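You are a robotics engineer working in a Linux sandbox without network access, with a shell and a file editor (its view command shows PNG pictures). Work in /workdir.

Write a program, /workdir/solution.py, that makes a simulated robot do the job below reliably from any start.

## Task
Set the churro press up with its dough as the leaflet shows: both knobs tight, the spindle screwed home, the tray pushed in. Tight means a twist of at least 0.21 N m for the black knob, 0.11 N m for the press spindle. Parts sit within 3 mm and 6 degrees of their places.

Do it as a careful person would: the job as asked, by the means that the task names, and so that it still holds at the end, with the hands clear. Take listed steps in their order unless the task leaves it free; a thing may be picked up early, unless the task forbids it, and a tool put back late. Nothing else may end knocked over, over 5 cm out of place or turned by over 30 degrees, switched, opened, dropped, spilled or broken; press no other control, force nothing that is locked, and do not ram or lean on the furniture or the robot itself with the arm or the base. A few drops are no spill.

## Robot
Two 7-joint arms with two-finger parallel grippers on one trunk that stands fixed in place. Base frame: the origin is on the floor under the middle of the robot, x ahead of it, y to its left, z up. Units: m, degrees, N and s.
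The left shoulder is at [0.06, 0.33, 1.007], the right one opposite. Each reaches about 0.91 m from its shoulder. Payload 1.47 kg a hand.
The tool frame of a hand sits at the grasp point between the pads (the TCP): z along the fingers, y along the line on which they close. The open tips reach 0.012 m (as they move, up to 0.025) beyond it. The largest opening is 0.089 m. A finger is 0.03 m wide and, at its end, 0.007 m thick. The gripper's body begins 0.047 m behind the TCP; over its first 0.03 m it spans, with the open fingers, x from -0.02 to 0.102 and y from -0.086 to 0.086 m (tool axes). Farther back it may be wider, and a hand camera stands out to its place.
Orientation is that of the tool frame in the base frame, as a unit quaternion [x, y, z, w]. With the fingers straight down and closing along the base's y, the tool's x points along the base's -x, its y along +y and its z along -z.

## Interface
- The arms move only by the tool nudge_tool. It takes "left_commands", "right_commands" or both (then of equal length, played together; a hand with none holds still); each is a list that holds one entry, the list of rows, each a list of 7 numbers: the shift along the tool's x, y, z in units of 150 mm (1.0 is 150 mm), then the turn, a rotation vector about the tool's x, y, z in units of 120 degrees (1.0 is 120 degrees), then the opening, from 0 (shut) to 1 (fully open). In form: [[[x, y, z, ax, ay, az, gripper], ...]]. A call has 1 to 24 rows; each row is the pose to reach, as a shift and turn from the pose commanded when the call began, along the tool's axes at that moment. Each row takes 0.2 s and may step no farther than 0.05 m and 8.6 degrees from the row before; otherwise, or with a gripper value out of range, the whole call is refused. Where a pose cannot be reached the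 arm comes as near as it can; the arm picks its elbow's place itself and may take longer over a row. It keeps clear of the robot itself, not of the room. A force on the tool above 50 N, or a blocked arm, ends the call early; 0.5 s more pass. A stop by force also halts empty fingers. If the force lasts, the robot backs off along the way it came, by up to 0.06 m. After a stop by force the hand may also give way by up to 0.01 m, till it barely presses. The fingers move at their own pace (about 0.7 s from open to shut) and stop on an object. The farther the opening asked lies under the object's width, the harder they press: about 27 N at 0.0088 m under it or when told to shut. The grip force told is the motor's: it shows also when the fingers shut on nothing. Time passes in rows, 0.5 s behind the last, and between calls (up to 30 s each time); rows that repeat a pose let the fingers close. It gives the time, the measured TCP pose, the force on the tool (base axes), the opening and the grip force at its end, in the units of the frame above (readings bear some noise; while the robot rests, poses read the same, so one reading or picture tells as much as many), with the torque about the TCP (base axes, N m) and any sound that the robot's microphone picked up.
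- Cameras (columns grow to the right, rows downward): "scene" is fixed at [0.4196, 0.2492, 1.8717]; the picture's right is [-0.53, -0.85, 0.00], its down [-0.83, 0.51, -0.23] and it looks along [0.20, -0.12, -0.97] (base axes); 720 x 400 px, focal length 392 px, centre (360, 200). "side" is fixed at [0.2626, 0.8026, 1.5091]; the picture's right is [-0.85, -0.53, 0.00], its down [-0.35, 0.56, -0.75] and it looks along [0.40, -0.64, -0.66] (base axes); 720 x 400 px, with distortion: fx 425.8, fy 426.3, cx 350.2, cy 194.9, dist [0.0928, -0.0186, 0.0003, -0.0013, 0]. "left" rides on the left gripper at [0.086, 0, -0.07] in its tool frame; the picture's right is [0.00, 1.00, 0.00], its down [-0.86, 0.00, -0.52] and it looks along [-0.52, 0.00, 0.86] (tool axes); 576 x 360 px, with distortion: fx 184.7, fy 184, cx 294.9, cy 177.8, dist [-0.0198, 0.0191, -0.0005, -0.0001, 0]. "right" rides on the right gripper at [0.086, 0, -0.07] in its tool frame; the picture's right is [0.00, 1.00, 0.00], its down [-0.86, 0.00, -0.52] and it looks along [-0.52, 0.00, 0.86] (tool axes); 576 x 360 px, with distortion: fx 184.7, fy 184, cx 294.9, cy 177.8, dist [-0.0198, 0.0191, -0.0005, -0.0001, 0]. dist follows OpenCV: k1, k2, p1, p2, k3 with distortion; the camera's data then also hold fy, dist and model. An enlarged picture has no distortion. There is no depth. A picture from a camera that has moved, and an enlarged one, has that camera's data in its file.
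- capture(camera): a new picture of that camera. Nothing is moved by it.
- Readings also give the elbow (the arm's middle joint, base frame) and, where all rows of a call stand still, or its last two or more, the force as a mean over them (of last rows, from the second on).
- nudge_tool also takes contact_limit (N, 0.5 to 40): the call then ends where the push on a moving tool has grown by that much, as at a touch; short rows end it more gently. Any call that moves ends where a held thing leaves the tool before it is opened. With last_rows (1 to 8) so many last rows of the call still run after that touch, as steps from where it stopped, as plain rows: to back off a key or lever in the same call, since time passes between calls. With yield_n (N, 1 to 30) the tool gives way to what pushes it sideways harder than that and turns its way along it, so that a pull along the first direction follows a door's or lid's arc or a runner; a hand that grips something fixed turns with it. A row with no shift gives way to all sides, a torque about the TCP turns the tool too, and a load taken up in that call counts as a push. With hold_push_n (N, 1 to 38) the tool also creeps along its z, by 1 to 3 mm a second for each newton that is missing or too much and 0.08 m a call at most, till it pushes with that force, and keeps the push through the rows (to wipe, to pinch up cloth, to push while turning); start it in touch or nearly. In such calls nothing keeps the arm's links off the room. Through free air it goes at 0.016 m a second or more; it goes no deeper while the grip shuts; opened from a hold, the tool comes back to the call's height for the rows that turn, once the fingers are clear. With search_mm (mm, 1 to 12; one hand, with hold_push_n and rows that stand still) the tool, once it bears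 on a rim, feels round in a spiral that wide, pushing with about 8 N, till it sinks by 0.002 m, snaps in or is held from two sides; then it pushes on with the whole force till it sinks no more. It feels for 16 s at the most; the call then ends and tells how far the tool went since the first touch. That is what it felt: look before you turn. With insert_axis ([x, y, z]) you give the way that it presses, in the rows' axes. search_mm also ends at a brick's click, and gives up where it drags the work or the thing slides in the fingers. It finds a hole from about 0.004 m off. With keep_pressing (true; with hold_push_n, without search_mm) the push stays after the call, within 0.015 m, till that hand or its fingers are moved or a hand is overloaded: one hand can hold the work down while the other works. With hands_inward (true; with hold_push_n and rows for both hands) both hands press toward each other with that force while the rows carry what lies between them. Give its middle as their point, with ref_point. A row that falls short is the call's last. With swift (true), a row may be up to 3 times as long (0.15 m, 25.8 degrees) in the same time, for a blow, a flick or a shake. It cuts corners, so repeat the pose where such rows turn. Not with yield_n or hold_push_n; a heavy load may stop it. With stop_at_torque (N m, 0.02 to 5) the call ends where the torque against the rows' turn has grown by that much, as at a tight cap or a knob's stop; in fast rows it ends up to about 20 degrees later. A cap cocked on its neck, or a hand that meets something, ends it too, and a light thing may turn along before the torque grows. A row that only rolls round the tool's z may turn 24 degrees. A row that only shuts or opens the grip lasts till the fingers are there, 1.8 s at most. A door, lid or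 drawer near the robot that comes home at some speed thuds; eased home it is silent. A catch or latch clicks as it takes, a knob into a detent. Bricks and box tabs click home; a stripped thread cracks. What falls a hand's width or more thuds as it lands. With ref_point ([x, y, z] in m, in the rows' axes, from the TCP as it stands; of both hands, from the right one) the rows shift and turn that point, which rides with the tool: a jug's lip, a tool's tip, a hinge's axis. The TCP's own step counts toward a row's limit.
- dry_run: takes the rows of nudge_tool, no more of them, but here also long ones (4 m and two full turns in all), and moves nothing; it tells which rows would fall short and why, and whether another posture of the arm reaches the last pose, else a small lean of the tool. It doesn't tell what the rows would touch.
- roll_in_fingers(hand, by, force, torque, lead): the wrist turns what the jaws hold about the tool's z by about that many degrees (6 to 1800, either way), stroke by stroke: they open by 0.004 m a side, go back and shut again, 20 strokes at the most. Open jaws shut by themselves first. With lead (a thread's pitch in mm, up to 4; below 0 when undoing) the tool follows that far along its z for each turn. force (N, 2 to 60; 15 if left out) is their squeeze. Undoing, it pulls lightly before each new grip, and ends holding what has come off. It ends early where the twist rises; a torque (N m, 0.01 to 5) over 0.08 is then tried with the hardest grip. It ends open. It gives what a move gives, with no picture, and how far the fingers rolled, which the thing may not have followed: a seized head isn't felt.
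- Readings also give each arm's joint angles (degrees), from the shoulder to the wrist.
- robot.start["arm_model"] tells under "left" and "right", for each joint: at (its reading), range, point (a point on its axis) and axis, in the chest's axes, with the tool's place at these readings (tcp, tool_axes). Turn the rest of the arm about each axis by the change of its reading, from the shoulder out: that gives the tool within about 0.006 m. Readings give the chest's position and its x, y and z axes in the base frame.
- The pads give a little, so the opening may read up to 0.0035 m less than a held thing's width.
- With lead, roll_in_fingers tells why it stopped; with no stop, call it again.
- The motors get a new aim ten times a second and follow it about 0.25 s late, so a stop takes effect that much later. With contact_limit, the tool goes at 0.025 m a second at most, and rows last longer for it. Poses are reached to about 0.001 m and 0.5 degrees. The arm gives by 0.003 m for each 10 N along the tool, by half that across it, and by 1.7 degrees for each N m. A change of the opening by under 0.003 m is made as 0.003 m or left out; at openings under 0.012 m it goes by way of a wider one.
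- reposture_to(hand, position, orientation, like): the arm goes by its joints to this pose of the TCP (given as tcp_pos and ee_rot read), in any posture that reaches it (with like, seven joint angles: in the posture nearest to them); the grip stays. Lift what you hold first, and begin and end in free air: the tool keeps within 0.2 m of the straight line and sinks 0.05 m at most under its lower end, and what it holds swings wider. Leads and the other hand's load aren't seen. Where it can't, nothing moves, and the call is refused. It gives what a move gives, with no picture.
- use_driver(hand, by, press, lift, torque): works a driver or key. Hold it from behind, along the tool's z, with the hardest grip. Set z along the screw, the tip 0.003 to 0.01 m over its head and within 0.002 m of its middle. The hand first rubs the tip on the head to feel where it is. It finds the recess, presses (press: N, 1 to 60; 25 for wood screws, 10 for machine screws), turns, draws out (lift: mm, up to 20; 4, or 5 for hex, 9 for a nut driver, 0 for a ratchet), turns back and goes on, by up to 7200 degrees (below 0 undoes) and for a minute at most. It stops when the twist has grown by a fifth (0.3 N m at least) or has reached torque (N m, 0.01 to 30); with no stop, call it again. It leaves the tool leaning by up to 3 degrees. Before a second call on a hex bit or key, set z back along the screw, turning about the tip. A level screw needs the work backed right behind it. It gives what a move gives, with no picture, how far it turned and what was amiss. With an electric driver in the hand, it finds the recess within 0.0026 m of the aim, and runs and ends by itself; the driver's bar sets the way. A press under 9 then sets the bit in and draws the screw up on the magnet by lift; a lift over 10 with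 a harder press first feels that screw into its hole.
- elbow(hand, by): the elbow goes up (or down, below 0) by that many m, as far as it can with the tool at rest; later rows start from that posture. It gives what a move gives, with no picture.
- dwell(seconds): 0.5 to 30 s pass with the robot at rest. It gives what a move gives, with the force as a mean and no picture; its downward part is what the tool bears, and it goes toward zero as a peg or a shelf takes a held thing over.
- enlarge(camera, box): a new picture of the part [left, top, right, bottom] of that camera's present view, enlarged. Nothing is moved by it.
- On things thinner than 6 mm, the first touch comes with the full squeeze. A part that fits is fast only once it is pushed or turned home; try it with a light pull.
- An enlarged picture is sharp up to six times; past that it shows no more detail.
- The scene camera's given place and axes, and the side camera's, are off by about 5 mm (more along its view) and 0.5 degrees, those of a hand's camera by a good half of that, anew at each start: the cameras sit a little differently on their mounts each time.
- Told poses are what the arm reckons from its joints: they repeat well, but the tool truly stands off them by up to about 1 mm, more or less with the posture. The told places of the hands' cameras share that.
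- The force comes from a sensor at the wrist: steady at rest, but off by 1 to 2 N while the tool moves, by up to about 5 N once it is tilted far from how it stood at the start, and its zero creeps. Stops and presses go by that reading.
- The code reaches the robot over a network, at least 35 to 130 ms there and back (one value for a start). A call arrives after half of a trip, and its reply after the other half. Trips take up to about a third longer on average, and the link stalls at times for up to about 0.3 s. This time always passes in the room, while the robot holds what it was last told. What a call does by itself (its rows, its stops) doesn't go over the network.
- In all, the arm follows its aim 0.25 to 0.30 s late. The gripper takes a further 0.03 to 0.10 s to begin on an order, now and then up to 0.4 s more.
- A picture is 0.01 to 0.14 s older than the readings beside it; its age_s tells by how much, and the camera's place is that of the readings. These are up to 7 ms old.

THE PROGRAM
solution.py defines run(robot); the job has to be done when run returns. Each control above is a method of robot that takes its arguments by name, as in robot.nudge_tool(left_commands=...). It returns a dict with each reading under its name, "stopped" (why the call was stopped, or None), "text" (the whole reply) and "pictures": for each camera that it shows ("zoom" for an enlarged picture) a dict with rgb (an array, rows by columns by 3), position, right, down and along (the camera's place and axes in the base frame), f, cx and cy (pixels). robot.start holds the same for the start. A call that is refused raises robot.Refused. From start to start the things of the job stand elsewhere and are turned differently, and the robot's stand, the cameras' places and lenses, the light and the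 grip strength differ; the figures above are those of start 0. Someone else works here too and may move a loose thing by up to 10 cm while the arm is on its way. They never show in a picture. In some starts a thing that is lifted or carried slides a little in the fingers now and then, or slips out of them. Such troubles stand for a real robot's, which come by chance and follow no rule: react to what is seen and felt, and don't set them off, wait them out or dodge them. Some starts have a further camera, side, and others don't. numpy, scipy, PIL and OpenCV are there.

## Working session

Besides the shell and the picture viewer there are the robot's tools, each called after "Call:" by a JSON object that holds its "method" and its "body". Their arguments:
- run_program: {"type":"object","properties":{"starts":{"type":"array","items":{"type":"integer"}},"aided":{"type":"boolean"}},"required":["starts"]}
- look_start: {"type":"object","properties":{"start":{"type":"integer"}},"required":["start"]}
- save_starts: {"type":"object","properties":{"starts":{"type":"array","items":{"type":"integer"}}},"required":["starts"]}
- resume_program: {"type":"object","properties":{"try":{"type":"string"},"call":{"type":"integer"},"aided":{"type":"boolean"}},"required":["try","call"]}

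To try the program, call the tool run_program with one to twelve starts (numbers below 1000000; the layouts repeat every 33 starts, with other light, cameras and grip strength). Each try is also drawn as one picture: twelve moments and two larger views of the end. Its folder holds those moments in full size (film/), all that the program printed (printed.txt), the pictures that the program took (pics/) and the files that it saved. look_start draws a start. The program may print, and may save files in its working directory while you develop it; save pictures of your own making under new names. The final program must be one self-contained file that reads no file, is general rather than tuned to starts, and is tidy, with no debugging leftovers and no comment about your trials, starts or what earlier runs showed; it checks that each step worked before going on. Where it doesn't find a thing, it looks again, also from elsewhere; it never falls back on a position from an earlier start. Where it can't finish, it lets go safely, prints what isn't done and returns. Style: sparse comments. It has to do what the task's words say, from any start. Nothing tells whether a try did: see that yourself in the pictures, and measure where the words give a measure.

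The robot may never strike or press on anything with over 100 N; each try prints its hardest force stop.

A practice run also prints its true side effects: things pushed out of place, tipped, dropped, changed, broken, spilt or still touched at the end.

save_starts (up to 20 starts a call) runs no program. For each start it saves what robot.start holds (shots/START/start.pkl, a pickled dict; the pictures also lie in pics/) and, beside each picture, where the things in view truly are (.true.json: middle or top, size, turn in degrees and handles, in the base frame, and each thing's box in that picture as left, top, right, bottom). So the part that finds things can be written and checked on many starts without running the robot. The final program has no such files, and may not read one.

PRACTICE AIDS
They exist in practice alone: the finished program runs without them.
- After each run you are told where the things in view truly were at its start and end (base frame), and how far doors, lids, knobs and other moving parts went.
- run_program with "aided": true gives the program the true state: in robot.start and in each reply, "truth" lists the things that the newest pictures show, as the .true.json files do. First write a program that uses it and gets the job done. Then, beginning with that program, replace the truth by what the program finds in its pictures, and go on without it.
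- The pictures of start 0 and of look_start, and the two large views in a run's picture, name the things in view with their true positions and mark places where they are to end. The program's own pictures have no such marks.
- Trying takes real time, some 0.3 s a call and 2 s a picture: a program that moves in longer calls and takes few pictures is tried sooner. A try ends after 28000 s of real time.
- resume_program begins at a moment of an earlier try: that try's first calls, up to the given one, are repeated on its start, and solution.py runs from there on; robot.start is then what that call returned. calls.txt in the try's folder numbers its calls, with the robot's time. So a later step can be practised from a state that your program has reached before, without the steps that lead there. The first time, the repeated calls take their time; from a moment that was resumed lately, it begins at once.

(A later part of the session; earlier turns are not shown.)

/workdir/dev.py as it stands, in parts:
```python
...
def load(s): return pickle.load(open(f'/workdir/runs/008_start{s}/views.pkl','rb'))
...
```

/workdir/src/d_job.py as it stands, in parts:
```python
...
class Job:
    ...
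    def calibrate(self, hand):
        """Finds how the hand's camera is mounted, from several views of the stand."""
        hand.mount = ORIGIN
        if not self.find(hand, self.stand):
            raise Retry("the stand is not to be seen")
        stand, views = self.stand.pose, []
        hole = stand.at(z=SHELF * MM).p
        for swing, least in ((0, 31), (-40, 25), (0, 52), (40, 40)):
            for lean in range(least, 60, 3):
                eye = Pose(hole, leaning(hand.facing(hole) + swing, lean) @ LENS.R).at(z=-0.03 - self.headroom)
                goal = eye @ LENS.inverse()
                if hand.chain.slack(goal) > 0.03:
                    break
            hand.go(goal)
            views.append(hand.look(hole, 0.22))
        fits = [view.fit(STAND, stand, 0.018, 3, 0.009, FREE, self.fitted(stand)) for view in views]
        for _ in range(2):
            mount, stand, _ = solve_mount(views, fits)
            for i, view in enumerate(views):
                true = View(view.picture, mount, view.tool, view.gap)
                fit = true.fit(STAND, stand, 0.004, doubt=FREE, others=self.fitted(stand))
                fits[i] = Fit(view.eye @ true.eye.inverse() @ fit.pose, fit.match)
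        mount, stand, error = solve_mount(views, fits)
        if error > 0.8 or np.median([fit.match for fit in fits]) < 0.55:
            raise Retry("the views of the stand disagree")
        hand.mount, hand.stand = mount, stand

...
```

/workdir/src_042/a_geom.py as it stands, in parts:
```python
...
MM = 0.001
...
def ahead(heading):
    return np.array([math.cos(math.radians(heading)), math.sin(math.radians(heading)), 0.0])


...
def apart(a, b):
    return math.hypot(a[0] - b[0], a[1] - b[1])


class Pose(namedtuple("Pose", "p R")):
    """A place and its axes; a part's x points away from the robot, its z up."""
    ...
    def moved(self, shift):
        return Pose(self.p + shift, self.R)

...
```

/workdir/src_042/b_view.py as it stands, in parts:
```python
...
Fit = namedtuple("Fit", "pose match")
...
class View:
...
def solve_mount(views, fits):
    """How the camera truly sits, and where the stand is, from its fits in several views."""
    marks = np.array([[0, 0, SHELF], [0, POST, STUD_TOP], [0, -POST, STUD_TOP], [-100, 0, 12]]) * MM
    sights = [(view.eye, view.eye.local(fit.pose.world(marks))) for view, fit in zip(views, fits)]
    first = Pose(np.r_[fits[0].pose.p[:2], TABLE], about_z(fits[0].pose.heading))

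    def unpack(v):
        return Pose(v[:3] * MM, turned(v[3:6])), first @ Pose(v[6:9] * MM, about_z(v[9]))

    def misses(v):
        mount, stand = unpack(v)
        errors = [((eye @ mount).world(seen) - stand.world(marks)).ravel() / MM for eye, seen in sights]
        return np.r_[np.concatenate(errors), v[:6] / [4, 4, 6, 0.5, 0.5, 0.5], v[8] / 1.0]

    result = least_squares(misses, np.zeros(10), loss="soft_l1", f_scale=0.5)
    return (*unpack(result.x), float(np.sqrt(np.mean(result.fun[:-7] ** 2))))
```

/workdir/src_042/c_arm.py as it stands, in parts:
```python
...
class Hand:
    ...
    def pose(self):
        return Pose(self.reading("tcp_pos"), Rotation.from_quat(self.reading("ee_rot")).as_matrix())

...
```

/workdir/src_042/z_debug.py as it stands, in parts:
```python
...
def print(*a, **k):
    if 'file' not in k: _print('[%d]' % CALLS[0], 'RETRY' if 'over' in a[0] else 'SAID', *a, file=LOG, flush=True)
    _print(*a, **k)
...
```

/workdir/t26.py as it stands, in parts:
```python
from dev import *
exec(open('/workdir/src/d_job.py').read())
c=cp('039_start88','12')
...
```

```bash
cd /workdir && python3 - <<'E'
p='src/b_view.py'; s=open(p).read()
s=s.replace('''    """How the camera truly sits, and where the stand is, from its fits in several views."""''',
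 '''    """From the stand's fits in several views: how the camera sits, where the stand is, a typical view's miss in mm."""''')
s=s.replace('''    return (*unpack(result.x), float(np.sqrt(np.mean(result.fun[:-7] ** 2))))
''','''    return (*unpack(result.x), float(np.median([np.sqrt(np.mean(e ** 2)) for e in np.split(result.fun[:-7], len(views))])))
''')
s=s.replace('''    return (*unpack(result.x), float(np.median([np.sqrt(np.mean(e ** 2)) for e in np.split(result.fun[:-7], len(views))])))
''','''    squares = result.fun[:-7].reshape(len(views), -1) ** 2
    return (*unpack(result.x), float(np.median(np.sqrt(squares.mean(axis=1)))))
''')
open(p,'w').write(s)
p='src/d_job.py'; s=open(p).read()
s=s.replace("if error > 0.8 or np.median","if error > 1.3 or np.median")
open(p,'w').write(s)
E
cat > t63.py <<'E'
from dev import *
R=pickle.load(open('/workdir/calib.pkl','rb'))
class V: pass
def un(r):
    vs=[];fs=[]
    for ep,eR,p,Rr in r[6]:
        v=V(); v.eye=Pose(ep,eR); vs.append(v); fs.append(Fit(Pose(p,Rr),1))
    return vs,fs
E=sorted(((solve_mount(*un(r))[2],r[0]) for r in R),reverse=True)
print([(round(e,2),n) for e,n in E[:10]], np.median([e for e,_ in E]))
rng=np.random.default_rng(0)
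for bad,size in((1,5),(1,10),(2,5),(2,10)):
    out=[]
    for r in R[::2]:
        vs,fs=un(r); m0,s0,_=solve_mount(vs,fs)
        for i in rng.choice(4,bad,replace=False): fs[i]=Fit(fs[i].pose.moved(ahead(rng.uniform(0,360))*size*MM),1)
        m,s,e=solve_mount(vs,fs); out.append((e,apart(s.p,s0.p)/MM))
    o=np.array(out); ok=o[:,0]<=1.3
    print(bad,'views off by',size,'accepted',ok.mean().round(2),'shift of those (median, max)',np.percentile(o[ok,1],[50,100]) if ok.any() else None)
E
python3 t63.py
```

```text
[(0.65, '035_start41'), (0.62, '035_start70'), (0.59, '042_start30'), (0.55, '042_start30'), (0.54, '042_start30'), (0.54, '039_start41'), (0.53, '042_start30'), (0.53, '033_start41'), (0.51, '042_start30'), (0.5, '042_start30')] 0.17594890290367887
1 views off by 5 accepted 1.0 shift of those (median, max) [1.28 4.17]
1 views off by 10 accepted 0.84 shift of those (median, max) [2.16 5.59]
2 views off by 5 accepted 0.77 shift of those (median, max) [3.02 7.15]
2 views off by 10 accepted 0.16 shift of those (median, max) [7.43 8.94]
```

```bash
cd /workdir && sed -i 's/if error > 1.3 or np.median/if error > 1.0 or np.median/' src/d_job.py && python3 build.py && diff sol_042.py solution.py; awk 'length>120' solution.py | wc -l; python3 -c "import solution" && cp solution.py sol_043.py
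```

```text
555c555
<     """How the camera truly sits, and where the stand is, from its fits in several views."""
---
>     """From the stand's fits in several views: how the camera sits, where the stand is, a typical view's miss in mm."""
569c569,570
<     return (*unpack(result.x), float(np.sqrt(np.mean(result.fun[:-7] ** 2))))
---
>     squares = result.fun[:-7].reshape(len(views), -1) ** 2
>     return (*unpack(result.x), float(np.median(np.sqrt(squares.mean(axis=1)))))
1007c1008
<         if error > 0.8 or np.median([fit.match for fit in fits]) < 0.55:
---
>         if error > 1.0 or np.median([fit.match for fit in fits]) < 0.55:
0
```

Call:
{"method": "run_program", "body": {"starts": [102,103,104,105,106,107,108,109,110,111,112,129]}}

```text
start 102: the program ran to its end; ended at 1144 s after 720 calls; force stops 0; side effects: none; picture: runs/043_start102/film.png
truly, at the start (base frame, m): press stand middle [0.663, 0.096, 0.84], turned -94.0 degrees; star die middle [0.744, 0.372, 0.771], turned -72.0 degrees; barrel seal middle [0.571, 0.476, 0.742], turned -78.0 degrees; press barrel middle [0.575, 0.327, 0.79], turned -112.0 degrees; chilled dough middle [0.584, -0.279, 0.773], turned -56.0 degrees; press piston middle [0.647, 0.429, 0.755], turned -113.0 degrees; press yoke middle [0.739, -0.223, 0.753], turned -118.0 degrees; catch tray middle [0.702, -0.08, 0.75], turned -85.0 degrees; black knob middle [0.55, -0.125, 0.751], turned -82.0 degrees; black knob middle [0.63, -0.176, 0.751], turned -94.0 degrees; press spindle middle [0.775, 0.277, 0.796], turned -72.0 degrees; dough dish middle [0.584, -0.279, 0.743], turned -56.0 degrees; parts block middle [0.759, 0.325, 0.755], turned -72.0 degrees
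truly, at the end (base frame, m): press stand middle [0.663, 0.096, 0.84], turned -94.0 degrees; star die middle [0.688, 0.095, 0.811], turned -80.0 degrees; barrel seal middle [0.688, 0.095, 0.817], turned -104.0 degrees; press barrel middle [0.688, 0.095, 0.87], turned -115.0 degrees; chilled dough middle [0.687, 0.096, 0.857], turned -25.0 degrees; press piston middle [0.688, 0.094, 0.901], turned -142.0 degrees; press yoke middle [0.688, 0.094, 0.933], turned -94.0 degrees; catch tray middle [0.659, 0.097, 0.764], turned -94.0 degrees; black knob middle [0.684, 0.033, 0.942], turned -60.0 degrees; black knob middle [0.692, 0.157, 0.942], turned -115.0 degrees; press spindle middle [0.688, 0.094, 0.97], turned -71.0 degrees; dough dish middle [0.584, -0.279, 0.743], turned -56.0 degrees
Starting this step over: the piston is not where it was.
The churro press is set up.

start 103: the program ran to its end; ended at 1763 s after 1049 calls; force stops 0; side effects: none; picture: runs/043_start103/film.png
truly, at the start (base frame, m): press stand middle [0.686, 0.117, 0.84], turned -117.0 degrees; star die middle [0.759, 0.487, 0.771], turned -103.0 degrees; barrel seal middle [0.546, 0.417, 0.742], turned -93.0 degrees; press barrel middle [0.622, 0.287, 0.79], turned -77.0 degrees; chilled dough middle [0.677, -0.293, 0.773], turned -114.0 degrees; press piston middle [0.646, 0.411, 0.755], turned -71.0 degrees; press yoke middle [0.794, -0.205, 0.753], turned -75.0 degrees; catch tray middle [0.64, -0.083, 0.75], turned -98.0 degrees; black knob middle [0.582, -0.199, 0.751], turned -72.0 degrees; black knob middle [0.695, -0.18, 0.751], turned -97.0 degrees; press spindle middle [0.737, 0.389, 0.796], turned -103.0 degrees; dough dish middle [0.677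, -0.293, 0.743], turned -114.0 degrees
truly, at the end (base frame, m): press stand middle [0.686, 0.117, 0.84], turned -117.0 degrees; star die middle [0.709, 0.105, 0.811], turned -123.0 degrees; barrel seal middle [0.709, 0.106, 0.817], turned -122.0 degrees; press barrel middle [0.709, 0.105, 0.87], turned -99.0 degrees; chilled dough middle [0.709, 0.107, 0.857], turned -92.0 degrees; press piston middle [0.708, 0.105, 0.901], turned -100.0 degrees; press yoke middle [0.709, 0.106, 0.933], turned -117.0 degrees; catch tray middle [0.683, 0.119, 0.764], turned -117.0 degrees; black knob middle [0.736, 0.161, 0.942], turned -57.0 degrees; black knob middle [0.68, 0.05, 0.942], turned 48.0 degrees; press spindle middle [0.709, 0.106, 0.97], turned -114.0 degrees; dough dish middle [0.677, -0.294, 0.743], turned -114.0 degrees; parts block middle [0.748, 0.44, 0.755], turned -102.0 degrees
Starting this step over: the right hand did not get there (stopped in row 7 (right hand): the held thing left the tool; the commanded pose is now the measured one).
Starting this step over: the fingers missed the knob.
Starting this step over: the fingers missed the knob.
Starting this step over: the knob does not go into its place.
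Starting this step over: the knob does not go into its place.
The churro press is set up.

start 104: the program ran to its end; ended at 1139 s after 723 calls; force stops 0; side effects: none; picture: runs/043_start104/film.png
truly, at the start (base frame, m): press stand middle [0.64, 0.111, 0.84], turned -65.0 degrees; star die middle [0.687, 0.482, 0.771], turned -56.0 degrees; barrel seal middle [0.568, 0.49, 0.742], turned -95.0 degrees; press barrel middle [0.563, 0.316, 0.79], turned -102.0 degrees; chilled dough middle [0.691, -0.327, 0.773], turned -111.0 degrees; press piston middle [0.543, 0.399, 0.755], turned -90.0 degrees; press yoke middle [0.797, -0.142, 0.753], turned -95.0 degrees; catch tray middle [0.643, -0.094, 0.75], turned -79.0 degrees; black knob middle [0.574, -0.203, 0.751], turned -68.0 degrees; black knob middle [0.644, -0.196, 0.751], turned -94.0 degrees; press spindle middle [0.742, 0.399, 0.796], turned -56.0 degrees
truly, at the end (base frame, m): press stand middle [0.64, 0.111, 0.84], turned -65.0 degrees; star die middle [0.663, 0.121, 0.811], turned -46.0 degrees; barrel seal middle [0.664, 0.121, 0.817], turned -96.0 degrees; press barrel middle [0.663, 0.121, 0.87], turned -77.0 degrees; chilled dough middle [0.662, 0.123, 0.857], turned -77.0 degrees; press piston middle [0.663, 0.121, 0.901], turned -121.0 degrees; press yoke middle [0.663, 0.121, 0.933], turned -65.0 degrees; catch tray middle [0.635, 0.111, 0.764], turned -65.0 degrees; black knob middle [0.637, 0.177, 0.942], turned -59.0 degrees; black knob middle [0.688, 0.065, 0.942], turned -67.0 degrees; press spindle middle [0.663, 0.121, 0.97], turned -73.0 degrees; parts block middle [0.713, 0.442, 0.755], turned -56.0 degrees; dough dish middle [0.691, -0.327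, 0.743], turned -111.0 degrees
The churro press is set up.

start 105: the program ran to its end; ended at 1202 s after 743 calls; force stops 0; side effects: none; picture: runs/043_start105/film.png
truly, at the start (base frame, m): press stand middle [0.7, 0.09, 0.84], turned -103.0 degrees; star die middle [0.728, 0.485, 0.771], turned -110.0 degrees; barrel seal middle [0.561, 0.457, 0.742], turned -119.0 degrees; press barrel middle [0.668, 0.266, 0.79], turned -103.0 degrees; chilled dough middle [0.595, -0.319, 0.773], turned -107.0 degrees; press piston middle [0.566, 0.314, 0.755], turned -98.0 degrees; press yoke middle [0.738, -0.254, 0.753], turned -113.0 degrees; catch tray middle [0.756, -0.106, 0.75], turned -83.0 degrees; black knob middle [0.571, -0.103, 0.751], turned -79.0 degrees; black knob middle [0.579, -0.178, 0.751], turned -85.0 degrees; press spindle middle [0.693, 0.392, 0.796], turned -110.0 degrees
truly, at the end (base frame, m): press stand middle [0.7, 0.089, 0.84], turned -103.0 degrees; star die middle [0.724, 0.084, 0.811], turned -104.0 degrees; barrel seal middle [0.725, 0.083, 0.817], turned -147.0 degrees; press barrel middle [0.724, 0.084, 0.87], turned -111.0 degrees; chilled dough middle [0.724, 0.085, 0.857], turned -72.0 degrees; press piston middle [0.724, 0.085, 0.901], turned -119.0 degrees; press yoke middle [0.724, 0.083, 0.933], turned -103.0 degrees; catch tray middle [0.696, 0.092, 0.764], turned -103.0 degrees; black knob middle [0.71, 0.023, 0.942], turned -67.0 degrees; black knob middle [0.738, 0.144, 0.942], turned -58.0 degrees; press spindle middle [0.724, 0.083, 0.97], turned -116.0 degrees; dough dish middle [0.595, -0.318, 0.743], turned -107.0 degrees; parts block middle [0.71, 0.439, 0.755], turned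 -110.0 degrees
The churro press is set up.

start 106: the program ran to its end; ended at 1358 s after 803 calls; force stops 0; side effects: none; picture: runs/043_start106/film.png
truly, at the start (base frame, m): press stand middle [0.707, 0.13, 0.84], turned -98.0 degrees; star die middle [0.679, 0.464, 0.771], turned -77.0 degrees; barrel seal middle [0.68, 0.563, 0.742], turned -90.0 degrees; press barrel middle [0.563, 0.29, 0.79], turned -78.0 degrees; chilled dough middle [0.622, -0.292, 0.773], turned -88.0 degrees; press piston middle [0.584, 0.414, 0.755], turned -93.0 degrees; press yoke middle [0.745, -0.266, 0.753], turned -58.0 degrees; catch tray middle [0.683, -0.057, 0.75], turned -94.0 degrees; black knob middle [0.56, -0.15, 0.751], turned -129.0 degrees; black knob middle [0.564, -0.211, 0.751], turned -91.0 degrees; press spindle middle [0.702, 0.367, 0.796], turned -77.0 degrees; dough dish middle [0.622, -0.292, 0.743], turned -88.0 degrees
truly, at the end (base frame, m): press stand middle [0.707, 0.13, 0.84], turned -98.0 degrees; star die middle [0.732, 0.126, 0.811], turned -96.0 degrees; barrel seal middle [0.732, 0.126, 0.817], turned -108.0 degrees; press barrel middle [0.732, 0.127, 0.87], turned -89.0 degrees; chilled dough middle [0.731, 0.127, 0.857], turned -69.0 degrees; press piston middle [0.732, 0.126, 0.901], turned -120.0 degrees; press yoke middle [0.731, 0.126, 0.933], turned -98.0 degrees; catch tray middle [0.703, 0.131, 0.764], turned -98.0 degrees; black knob middle [0.723, 0.065, 0.942], turned 169.0 degrees; black knob middle [0.741, 0.188, 0.942], turned -114.0 degrees; press spindle middle [0.731, 0.126, 0.97], turned -71.0 degrees; dough dish middle [0.622, -0.292, 0.743], turned -88.0 degrees; parts block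 middle [0.69, 0.415, 0.755], turned -77.0 degrees
Starting this step over: the left hand did not get there (stopped in row 9 (left hand): the held thing left the tool; the commanded pose is now the measured one).
Starting this step over: the right hand did not get there (stopped in row 6 (right hand): the held thing left the tool; the commanded pose is now the measured one).
The churro press is set up.

start 107: the program ran to its end; ended at 1186 s after 719 calls; force stops 0; side effects: none; picture: runs/043_start107/film.png
truly, at the start (base frame, m): press stand middle [0.68, 0.145, 0.84], turned -86.0 degrees; star die middle [0.71, 0.479, 0.771], turned -80.0 degrees; barrel seal middle [0.62, 0.496, 0.742], turned -89.0 degrees; press barrel middle [0.602, 0.318, 0.79], turned -102.0 degrees; chilled dough middle [0.602, -0.303, 0.773], turned -99.0 degrees; press piston middle [0.614, 0.398, 0.755], turned -95.0 degrees; press yoke middle [0.717, -0.233, 0.753], turned -74.0 degrees; catch tray middle [0.63, -0.051, 0.75], turned -81.0 degrees; black knob middle [0.547, -0.203, 0.751], turned -79.0 degrees; black knob middle [0.612, -0.138, 0.751], turned -106.0 degrees; press spindle middle [0.728, 0.381, 0.796], turned -80.0 degrees; dough dish middle [0.602, -0.303, 0.743], turned -99.0 degrees
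truly, at the end (base frame, m): press stand middle [0.68, 0.146, 0.84], turned -86.0 degrees; star die middle [0.705, 0.147, 0.811], turned -96.0 degrees; barrel seal middle [0.705, 0.147, 0.817], turned -64.0 degrees; press barrel middle [0.706, 0.147, 0.87], turned -98.0 degrees; chilled dough middle [0.705, 0.148, 0.857], turned -60.0 degrees; press piston middle [0.706, 0.147, 0.901], turned -117.0 degrees; press yoke middle [0.705, 0.147, 0.933], turned -86.0 degrees; catch tray middle [0.676, 0.145, 0.764], turned -86.0 degrees; black knob middle [0.709, 0.085, 0.942], turned -59.0 degrees; black knob middle [0.701, 0.209, 0.942], turned -177.0 degrees; press spindle middle [0.705, 0.147, 0.97], turned -69.0 degrees; dough dish middle [0.602, -0.303, 0.743], turned -99.0 degrees; parts block middle [0.718, 0.43, 0.755], turned -80.0 degrees
Starting this step over: the seal is not where it was.
The churro press is set up.

start 108: the program ran to its end; ended at 1261 s after 799 calls; force stops 0; side effects: none; picture: runs/043_start108/film.png
truly, at the start (base frame, m): press stand middle [0.712, 0.12, 0.84], turned -72.0 degrees; star die middle [0.734, 0.462, 0.771], turned -99.0 degrees; barrel seal middle [0.618, 0.476, 0.742], turned -105.0 degrees; press barrel middle [0.559, 0.198, 0.79], turned -82.0 degrees; chilled dough middle [0.66, -0.327, 0.773], turned -83.0 degrees; press piston middle [0.563, 0.299, 0.755], turned -75.0 degrees; press yoke middle [0.794, -0.215, 0.753], turned -120.0 degrees; catch tray middle [0.716, -0.068, 0.75], turned -88.0 degrees; black knob middle [0.55, -0.121, 0.751], turned -77.0 degrees; black knob middle [0.699, -0.21, 0.751], turned -94.0 degrees; press spindle middle [0.718, 0.364, 0.796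], turned -99.0 degrees
truly, at the end (base frame, m): press stand middle [0.712, 0.12, 0.84], turned -72.0 degrees; star die middle [0.736, 0.127, 0.811], turned -77.0 degrees; barrel seal middle [0.736, 0.127, 0.817], turned -93.0 degrees; press barrel middle [0.736, 0.127, 0.87], turned -46.0 degrees; chilled dough middle [0.735, 0.129, 0.857], turned -48.0 degrees; press piston middle [0.737, 0.127, 0.901], turned -90.0 degrees; press yoke middle [0.735, 0.128, 0.933], turned -72.0 degrees; catch tray middle [0.707, 0.121, 0.764], turned -72.0 degrees; black knob middle [0.754, 0.068, 0.942], turned -67.0 degrees; black knob middle [0.717, 0.186, 0.942], turned -58.0 degrees; press spindle middle [0.736, 0.128, 0.97], turned -115.0 degrees; dough dish middle [0.66, -0.326, 0.743], turned -83.0 degrees; parts block middle [0.726, 0.413, 0.755], turned -99.0 degrees
Starting this step over: the left hand did not get there (stopped in row 5 (left hand): the held thing left the tool; the commanded pose is now the measured one).
Starting this step over: the left hand did not get there (stopped in row 5 (left hand): the held thing left the tool; the commanded pose is now the measured one).
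Starting this step over: the right hand did not get there (stopped in row 7 (right hand): the held thing left the tool; the commanded pose is now the measured one).
Starting this step over: the knob is not where it was.
The churro press is set up.

start 109: the program ran to its end; ended at 1142 s after 718 calls; force stops 0; side effects: none; picture: runs/043_start109/film.png
truly, at the start (base frame, m): press stand middle [0.655, 0.106, 0.84], turned -65.0 degrees; star die middle [0.723, 0.389, 0.771], turned -105.0 degrees; barrel seal middle [0.679, 0.528, 0.742], turned -66.0 degrees; press barrel middle [0.568, 0.306, 0.79], turned -75.0 degrees; chilled dough middle [0.631, -0.275, 0.773], turned -120.0 degrees; press piston middle [0.576, 0.438, 0.755], turned -95.0 degrees; press yoke middle [0.755, -0.213, 0.753], turned -89.0 degrees; catch tray middle [0.623, -0.107, 0.75], turned -89.0 degrees; black knob middle [0.568, -0.181, 0.751], turned -92.0 degrees; black knob middle [0.618, -0.184, 0.751], turned -90.0 degrees; press spindle middle [0.697, 0.292, 0.796], turned -105.0 degrees
truly, at the end (base frame, m): press stand middle [0.655, 0.106, 0.84], turned -65.0 degrees; star die middle [0.678, 0.117, 0.811], turned -65.0 degrees; barrel seal middle [0.678, 0.117, 0.817], turned -65.0 degrees; press barrel middle [0.678, 0.117, 0.87], turned -44.0 degrees; chilled dough middle [0.678, 0.116, 0.857], turned -85.0 degrees; press piston middle [0.679, 0.117, 0.901], turned -122.0 degrees; press yoke middle [0.678, 0.117, 0.933], turned -65.0 degrees; catch tray middle [0.65, 0.106, 0.764], turned -65.0 degrees; black knob middle [0.704, 0.06, 0.942], turned -121.0 degrees; black knob middle [0.651, 0.173, 0.942], turned -56.0 degrees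; press spindle middle [0.678, 0.117, 0.97], turned -118.0 degrees; dough dish middle [0.631, -0.275, 0.743], turned -120.0 degrees; parts block middle [0.71, 0.341, 0.755], turned -105.0 degrees
The churro press is set up.

start 110: the program ran to its end; ended at 1244 s after 772 calls; force stops 0; side effects: none; picture: runs/043_start110/film.png
truly, at the start (base frame, m): press stand middle [0.666, 0.116, 0.84], turned -124.0 degrees; star die middle [0.77, 0.463, 0.771], turned -122.0 degrees; barrel seal middle [0.616, 0.482, 0.742], turned -99.0 degrees; press barrel middle [0.612, 0.317, 0.79], turned -63.0 degrees; chilled dough middle [0.601, -0.337, 0.773], turned -116.0 degrees; press piston middle [0.624, 0.408, 0.755], turned -89.0 degrees; press yoke middle [0.81, -0.161, 0.753], turned -64.0 degrees; catch tray middle [0.616, -0.094, 0.75], turned -96.0 degrees; black knob middle [0.557, -0.184, 0.751], turned -74.0 degrees; black knob middle [0.642, -0.192, 0.751], turned -114.0 degrees; press spindle middle [0.717, 0.379, 0.796], turned -122.0 degrees; dough dish middle [0.601, -0.337, 0.743], turned -116.0 degrees
truly, at the end (base frame, m): press stand middle [0.665, 0.116, 0.84], turned -125.0 degrees; star die middle [0.686, 0.102, 0.811], turned -127.0 degrees; barrel seal middle [0.686, 0.102, 0.817], turned -146.0 degrees; press barrel middle [0.686, 0.102, 0.87], turned -98.0 degrees; chilled dough middle [0.685, 0.104, 0.857], turned -82.0 degrees; press piston middle [0.686, 0.101, 0.901], turned -121.0 degrees; press yoke middle [0.686, 0.102, 0.933], turned -125.0 degrees; catch tray middle [0.661, 0.118, 0.764], turned -125.0 degrees; black knob middle [0.651, 0.051, 0.942], turned -71.0 degrees; black knob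 middle [0.721, 0.153, 0.942], turned -119.0 degrees; press spindle middle [0.686, 0.102, 0.97], turned -120.0 degrees; dough dish middle [0.601, -0.337, 0.743], turned -116.0 degrees; parts block middle [0.742, 0.419, 0.755], turned -122.0 degrees
Starting this step over: the spindle does not go into its place.
The churro press is set up.

start 111: the program ran to its end; ended at 1289 s after 815 calls; force stops 0; side effects: none; picture: runs/043_start111/film.png
truly, at the start (base frame, m): press stand middle [0.741, 0.089, 0.84], turned -82.0 degrees; star die middle [0.681, 0.397, 0.771], turned -94.0 degrees; barrel seal middle [0.669, 0.525, 0.742], turned -122.0 degrees; press barrel middle [0.565, 0.286, 0.79], turned -99.0 degrees; chilled dough middle [0.612, -0.333, 0.773], turned -106.0 degrees; press piston middle [0.544, 0.423, 0.755], turned -86.0 degrees; press yoke middle [0.768, -0.263, 0.753], turned -56.0 degrees; catch tray middle [0.717, -0.086, 0.75], turned -90.0 degrees; black knob middle [0.621, -0.238, 0.751], turned -123.0 degrees; black knob middle [0.553, -0.106, 0.751], turned -72.0 degrees; press spindle middle [0.674, 0.298, 0.796], turned -94.0 degrees; dough dish middle [0.612, -0.333, 0.743], turned -106.0 degrees; parts block middle [0.677, 0.347, 0.755], turned -94.0 degrees
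truly, at the end (base frame, m): press stand middle [0.741, 0.09, 0.84], turned -82.0 degrees; star die middle [0.765, 0.092, 0.811], turned -87.0 degrees; barrel seal middle [0.765, 0.092, 0.817], turned -125.0 degrees; press barrel middle [0.765, 0.093, 0.87], turned -90.0 degrees; chilled dough middle [0.767, 0.092, 0.857], turned -63.0 degrees; press piston middle [0.766, 0.093, 0.901], turned -120.0 degrees; press yoke middle [0.766, 0.094, 0.933], turned -82.0 degrees; catch tray middle [0.736, 0.089, 0.764], turned -83.0 degrees; black knob middle [0.757, 0.154, 0.942], turned -128.0 degrees; black knob middle [0.774, 0.032, 0.942], turned -68.0 degrees; press spindle middle [0.766, 0.093, 0.97], turned -115.0 degrees; dough dish middle [0.612, -0.333, 0.743], turned -106.0 degrees; parts block middle [0.677, 0.348, 0.755], turned -94.0 degrees
Starting this step over: the left hand did not get there (stopped in row 5 (left hand): the held thing left the tool; the commanded pose is now the measured one).
Starting this step over: the knob is not where it was.
The churro press is set up.

start 112: the program ran to its end; ended at 1207 s after 729 calls; force stops 0; side effects: none; picture: runs/043_start112/film.png
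truly, at the start (base frame, m): press stand middle [0.638, 0.104, 0.84], turned -91.0 degrees; star die middle [0.777, 0.473, 0.771], turned -122.0 degrees; barrel seal middle [0.591, 0.496, 0.742], turned -59.0 degrees; press barrel middle [0.573, 0.297, 0.79], turned -120.0 degrees; chilled dough middle [0.582, -0.302, 0.773], turned -82.0 degrees; press piston middle [0.611, 0.405, 0.755], turned -105.0 degrees; press yoke middle [0.779, -0.137, 0.753], turned -81.0 degrees; catch tray middle [0.611, -0.073, 0.75], turned -94.0 degrees; black knob middle [0.544, -0.208, 0.751], turned -87.0 degrees; black knob middle [0.635, -0.194, 0.751], turned -65.0 degrees; press spindle middle [0.725, 0.388, 0.796], turned -122.0 degrees
truly, at the end (base frame, m): press stand middle [0.638, 0.103, 0.84], turned -91.0 degrees; star die middle [0.664, 0.102, 0.811], turned -93.0 degrees; barrel seal middle [0.664, 0.102, 0.817], turned -83.0 degrees; press barrel middle [0.663, 0.102, 0.87], turned -117.0 degrees; chilled dough middle [0.664, 0.1, 0.857], turned -48.0 degrees; press piston middle [0.664, 0.101, 0.901], turned -128.0 degrees; press yoke middle [0.663, 0.102, 0.933], turned -91.0 degrees; catch tray middle [0.634, 0.104, 0.764], turned -92.0 degrees; black knob middle [0.662, 0.041, 0.942], turned -63.0 degrees; black knob middle [0.665, 0.165, 0.942], turned -59.0 degrees; press spindle middle [0.663, 0.102, 0.97], turned -122.0 degrees; dough dish middle [0.582, -0.302, 0.743], turned -82.0 degrees; parts block middle [0.751, 0.43, 0.755], turned -122.0 degrees
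Starting this step over: the seal is not where it was.
The churro press is set up.

start 129: the program ran to its end; ended at 1142 s after 714 calls; force stops 0; side effects: none; picture: runs/043_start129/film.png
truly, at the start (base frame, m): press stand middle [0.699, 0.099, 0.84], turned -98.0 degrees; star die middle [0.782, 0.45, 0.771], turned -130.0 degrees; barrel seal middle [0.574, 0.504, 0.742], turned -69.0 degrees; press barrel middle [0.696, 0.253, 0.79], turned -125.0 degrees; chilled dough middle [0.621, -0.283, 0.773], turned -123.0 degrees; press piston middle [0.545, 0.421, 0.755], turned -89.0 degrees; press yoke middle [0.766, -0.22, 0.753], turned -109.0 degrees; catch tray middle [0.603, -0.094, 0.75], turned -76.0 degrees; black knob middle [0.545, -0.186, 0.751], turned -85.0 degrees; black knob middle [0.748, -0.071, 0.751], turned -62.0 degrees; press spindle middle [0.718, 0.373, 0.796], turned -130.0 degrees
truly, at the end (base frame, m): press stand middle [0.698, 0.099, 0.84], turned -98.0 degrees; star die middle [0.723, 0.095, 0.811], turned -97.0 degrees; barrel seal middle [0.724, 0.095, 0.817], turned -110.0 degrees; press barrel middle [0.724, 0.095, 0.87], turned -128.0 degrees; chilled dough middle [0.724, 0.097, 0.857], turned -92.0 degrees; press piston middle [0.723, 0.095, 0.901], turned -119.0 degrees; press yoke middle [0.723, 0.096, 0.933], turned -98.0 degrees; catch tray middle [0.694, 0.101, 0.764], turned -98.0 degrees; black knob middle [0.714, 0.034, 0.942], turned -126.0 degrees; black knob middle [0.732, 0.157, 0.942], turned -57.0 degrees; press spindle middle [0.724, 0.095, 0.97], turned -116.0 degrees; dough dish middle [0.621, -0.283, 0.743], turned -123.0 degrees; parts block middle [0.75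, 0.412, 0.755], turned -130.0 degrees
The churro press is set up.
```

View /workdir/runs/043_start103/film.png

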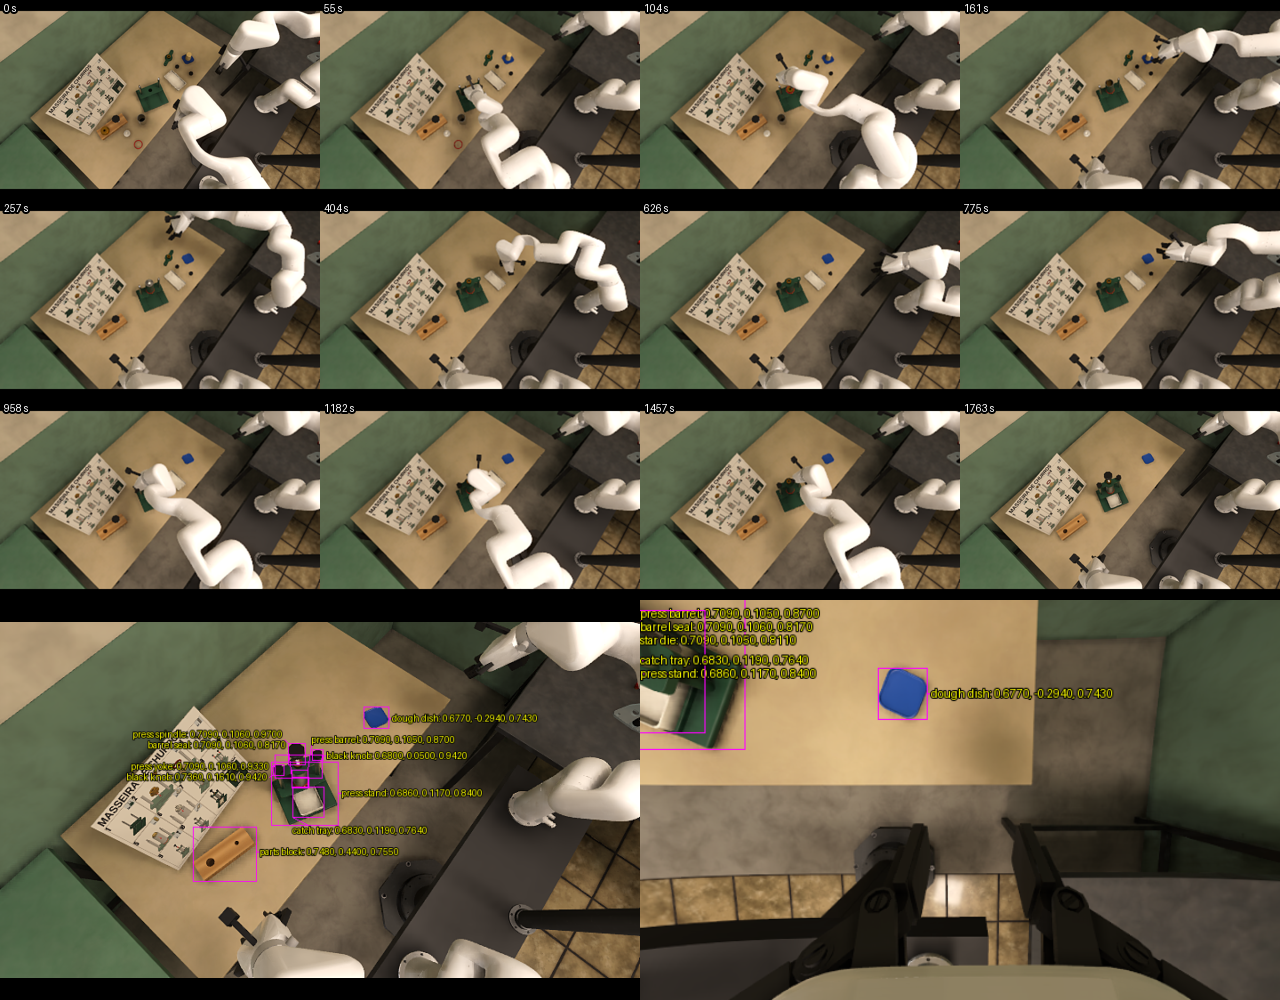

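```bash
cd /workdir && python3 - <<'E'
import glob,json,os,numpy as np
fs=sorted(glob.glob('runs/043_start103/pics/*_zoom.json'),key=lambda f:int(os.path.basename(f).split('_')[0]))
print(len(fs))
print(' '.join(f"{os.path.basename(f).split('_')[0]}:{np.round(json.load(open(f))['position'],2).tolist()}".replace(' ','') for f in fs[75:]))
E
```

```text
198
263:[0.58,-0.2,0.92] 267:[0.74,0.16,1.11] 268:[0.74,0.16,1.11] 270:[0.74,0.16,1.09] 271:[0.74,0.16,1.09] 282:[0.74,0.16,1.12] 283:[0.74,0.16,1.12] 285:[0.63,-0.2,1.12] 290:[0.7,-0.18,0.92] 293:[0.7,-0.18,0.88] 296:[0.7,-0.18,0.92] 301:[0.6,0.0,1.12] 303:[0.62,-0.2,1.12] 306:[0.69,0.03,1.12] 308:[0.6,-0.14,1.12] 310:[0.77,-0.21,1.12] 312:[0.53,-0.3,1.12] 313:[0.53,-0.3,1.12] 332:[0.52,-0.21,1.12] 334:[0.47,-0.09,1.12] 337:[0.39,-0.25,1.12] 339:[0.53,-0.35,1.12] 341:[0.53,-0.3,1.12] 342:[0.53,-0.3,1.12] 354:[0.6,0.0,1.12] 356:[0.52,-0.22,1.12] 358:[0.47,-0.09,1.12] 360:[0.39,-0.25,1.12] 363:[0.53,-0.34,1.12] 365:[0.53,-0.3,1.12] 366:[0.53,-0.3,1.12] 378:[0.61,0.0,1.12] 380:[0.52,-0.22,1.12] 382:[0.47,-0.1,1.12] 384:[0.39,-0.25,1.12] 386:[0.53,-0.35,1.12] 391:[0.6,-0.19,0.92] 394:[0.59,-0.19,0.88] 397:[0.59,-0.19,0.91] 400:[0.69,0.06,1.11] 401:[0.69,0.06,1.11] 403:[0.69,0.06,1.1] 404:[0.69,0.06,1.1] 413:[0.69,0.05,1.1] 414:[0.69,0.05,1.1] 416:[0.69,0.06,1.1] 417:[0.69,0.06,1.1] 427:[0.69,0.05,1.11] 428:[0.69,0.05,1.11] 430:[0.69,0.06,1.1] 431:[0.69,0.06,1.1] 449:[0.6,0.0,1.12] 451:[0.52,-0.22,1.12] 453:[0.47,-0.1,1.12] 455:[0.39,-0.25,1.12] 458:[0.53,-0.35,1.12] 462:[0.6,-0.19,0.92] 465:[0.6,-0.19,0.88] 468:[0.6,-0.19,0.91] 471:[0.69,0.06,1.11] 472:[0.69,0.06,1.11] 474:[0.69,0.06,1.1] 475:[0.69,0.06,1.1] 483:[0.69,0.05,1.1] 484:[0.69,0.05,1.1] 486:[0.69,0.06,1.1] 487:[0.69,0.06,1.1] 499:[0.69,0.06,1.1] 500:[0.69,0.06,1.1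] 502:[0.69,0.06,1.1] 503:[0.69,0.06,1.1] 520:[0.6,0.0,1.12] 522:[0.52,-0.22,1.12] 524:[0.47,-0.09,1.12] 526:[0.39,-0.25,1.12] 528:[0.53,-0.35,1.12] 531:[0.53,-0.3,1.12] 532:[0.53,-0.3,1.12] 551:[0.51,-0.21,1.12] 553:[0.46,-0.09,1.12] 555:[0.39,-0.25,1.12] 557:[0.53,-0.35,1.12] 561:[0.59,-0.2,0.92] 564:[0.59,-0.2,0.88] 567:[0.59,-0.2,0.91] 570:[0.69,0.06,1.11] 571:[0.69,0.06,1.11] 573:[0.69,0.06,1.09] 574:[0.69,0.06,1.09] 587:[0.69,0.05,1.12] 588:[0.69,0.05,1.12] 593:[0.78,0.15,1.14] 594:[0.78,0.15,1.14] 739:[0.78,0.15,1.13] 740:[0.78,0.15,1.13] 745:[0.72,0.04,1.14] 746:[0.72,0.04,1.14] 957:[0.72,0.04,1.13] 958:[0.72,0.04,1.13] 961:[0.67,0.39,1.12] 965:[0.78,0.4,1.0] 968:[0.78,0.4,0.95] 971:[0.78,0.4,0.99] 974:[0.75,0.1,1.18] 975:[0.75,0.1,1.18] 977:[0.75,0.11,1.17] 978:[0.75,0.11,1.17] 989:[0.75,0.09,1.19] 990:[0.75,0.09,1.19] 994:[0.75,0.1,1.21] 995:[0.75,0.1,1.21] 1079:[0.75,0.09,1.19] 1080:[0.75,0.09,1.19] 1084:[0.61,0.07,1.2] 1086:[0.58,-0.11,1.2] 1090:[0.58,-0.03,0.91] 1093:[0.57,-0.03,0.88] 1097:[0.57,-0.03,0.92] 1100:[0.55,0.23,0.92] 1103:[0.62,0.2,0.91] 1104:[0.62,0.2,0.91] 1113:[0.64,0.19,0.93] 1114:[0.64,0.19,0.93]
```

```bash
cd /workdir && python3 - <<'E'
import cv2,numpy as np
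ns=[296,306,308,310,334,337,339,358,360,363,382,384,386,391,394,397,400,453,455,458,468,524,526,528,553,555,557,561,567,587]
ims=[]
for n in ns:
    im=cv2.imread(f'runs/043_start103/pics/{n:03d}_zoom.png'); h,w=im.shape[:2]
    k=110 if n not in(296,391,394,397,400,468,561,567,587) else 180
    im=im[h//2-k:h//2+k,w//2-k:w//2+k]
    im=(255*(cv2.resize(im,(200,200),interpolation=cv2.INTER_CUBIC)/255.)**0.6).astype(np.uint8)
    cv2.putText(im,str(n),(3,16),0,0.55,(0,255,255),2); ims.append(im)
cv2.imwrite('o103.png',np.vstack([np.hstack(ims[i:i+6]) for i in range(0,30,6)]))
E
```

```text
(no output)
```

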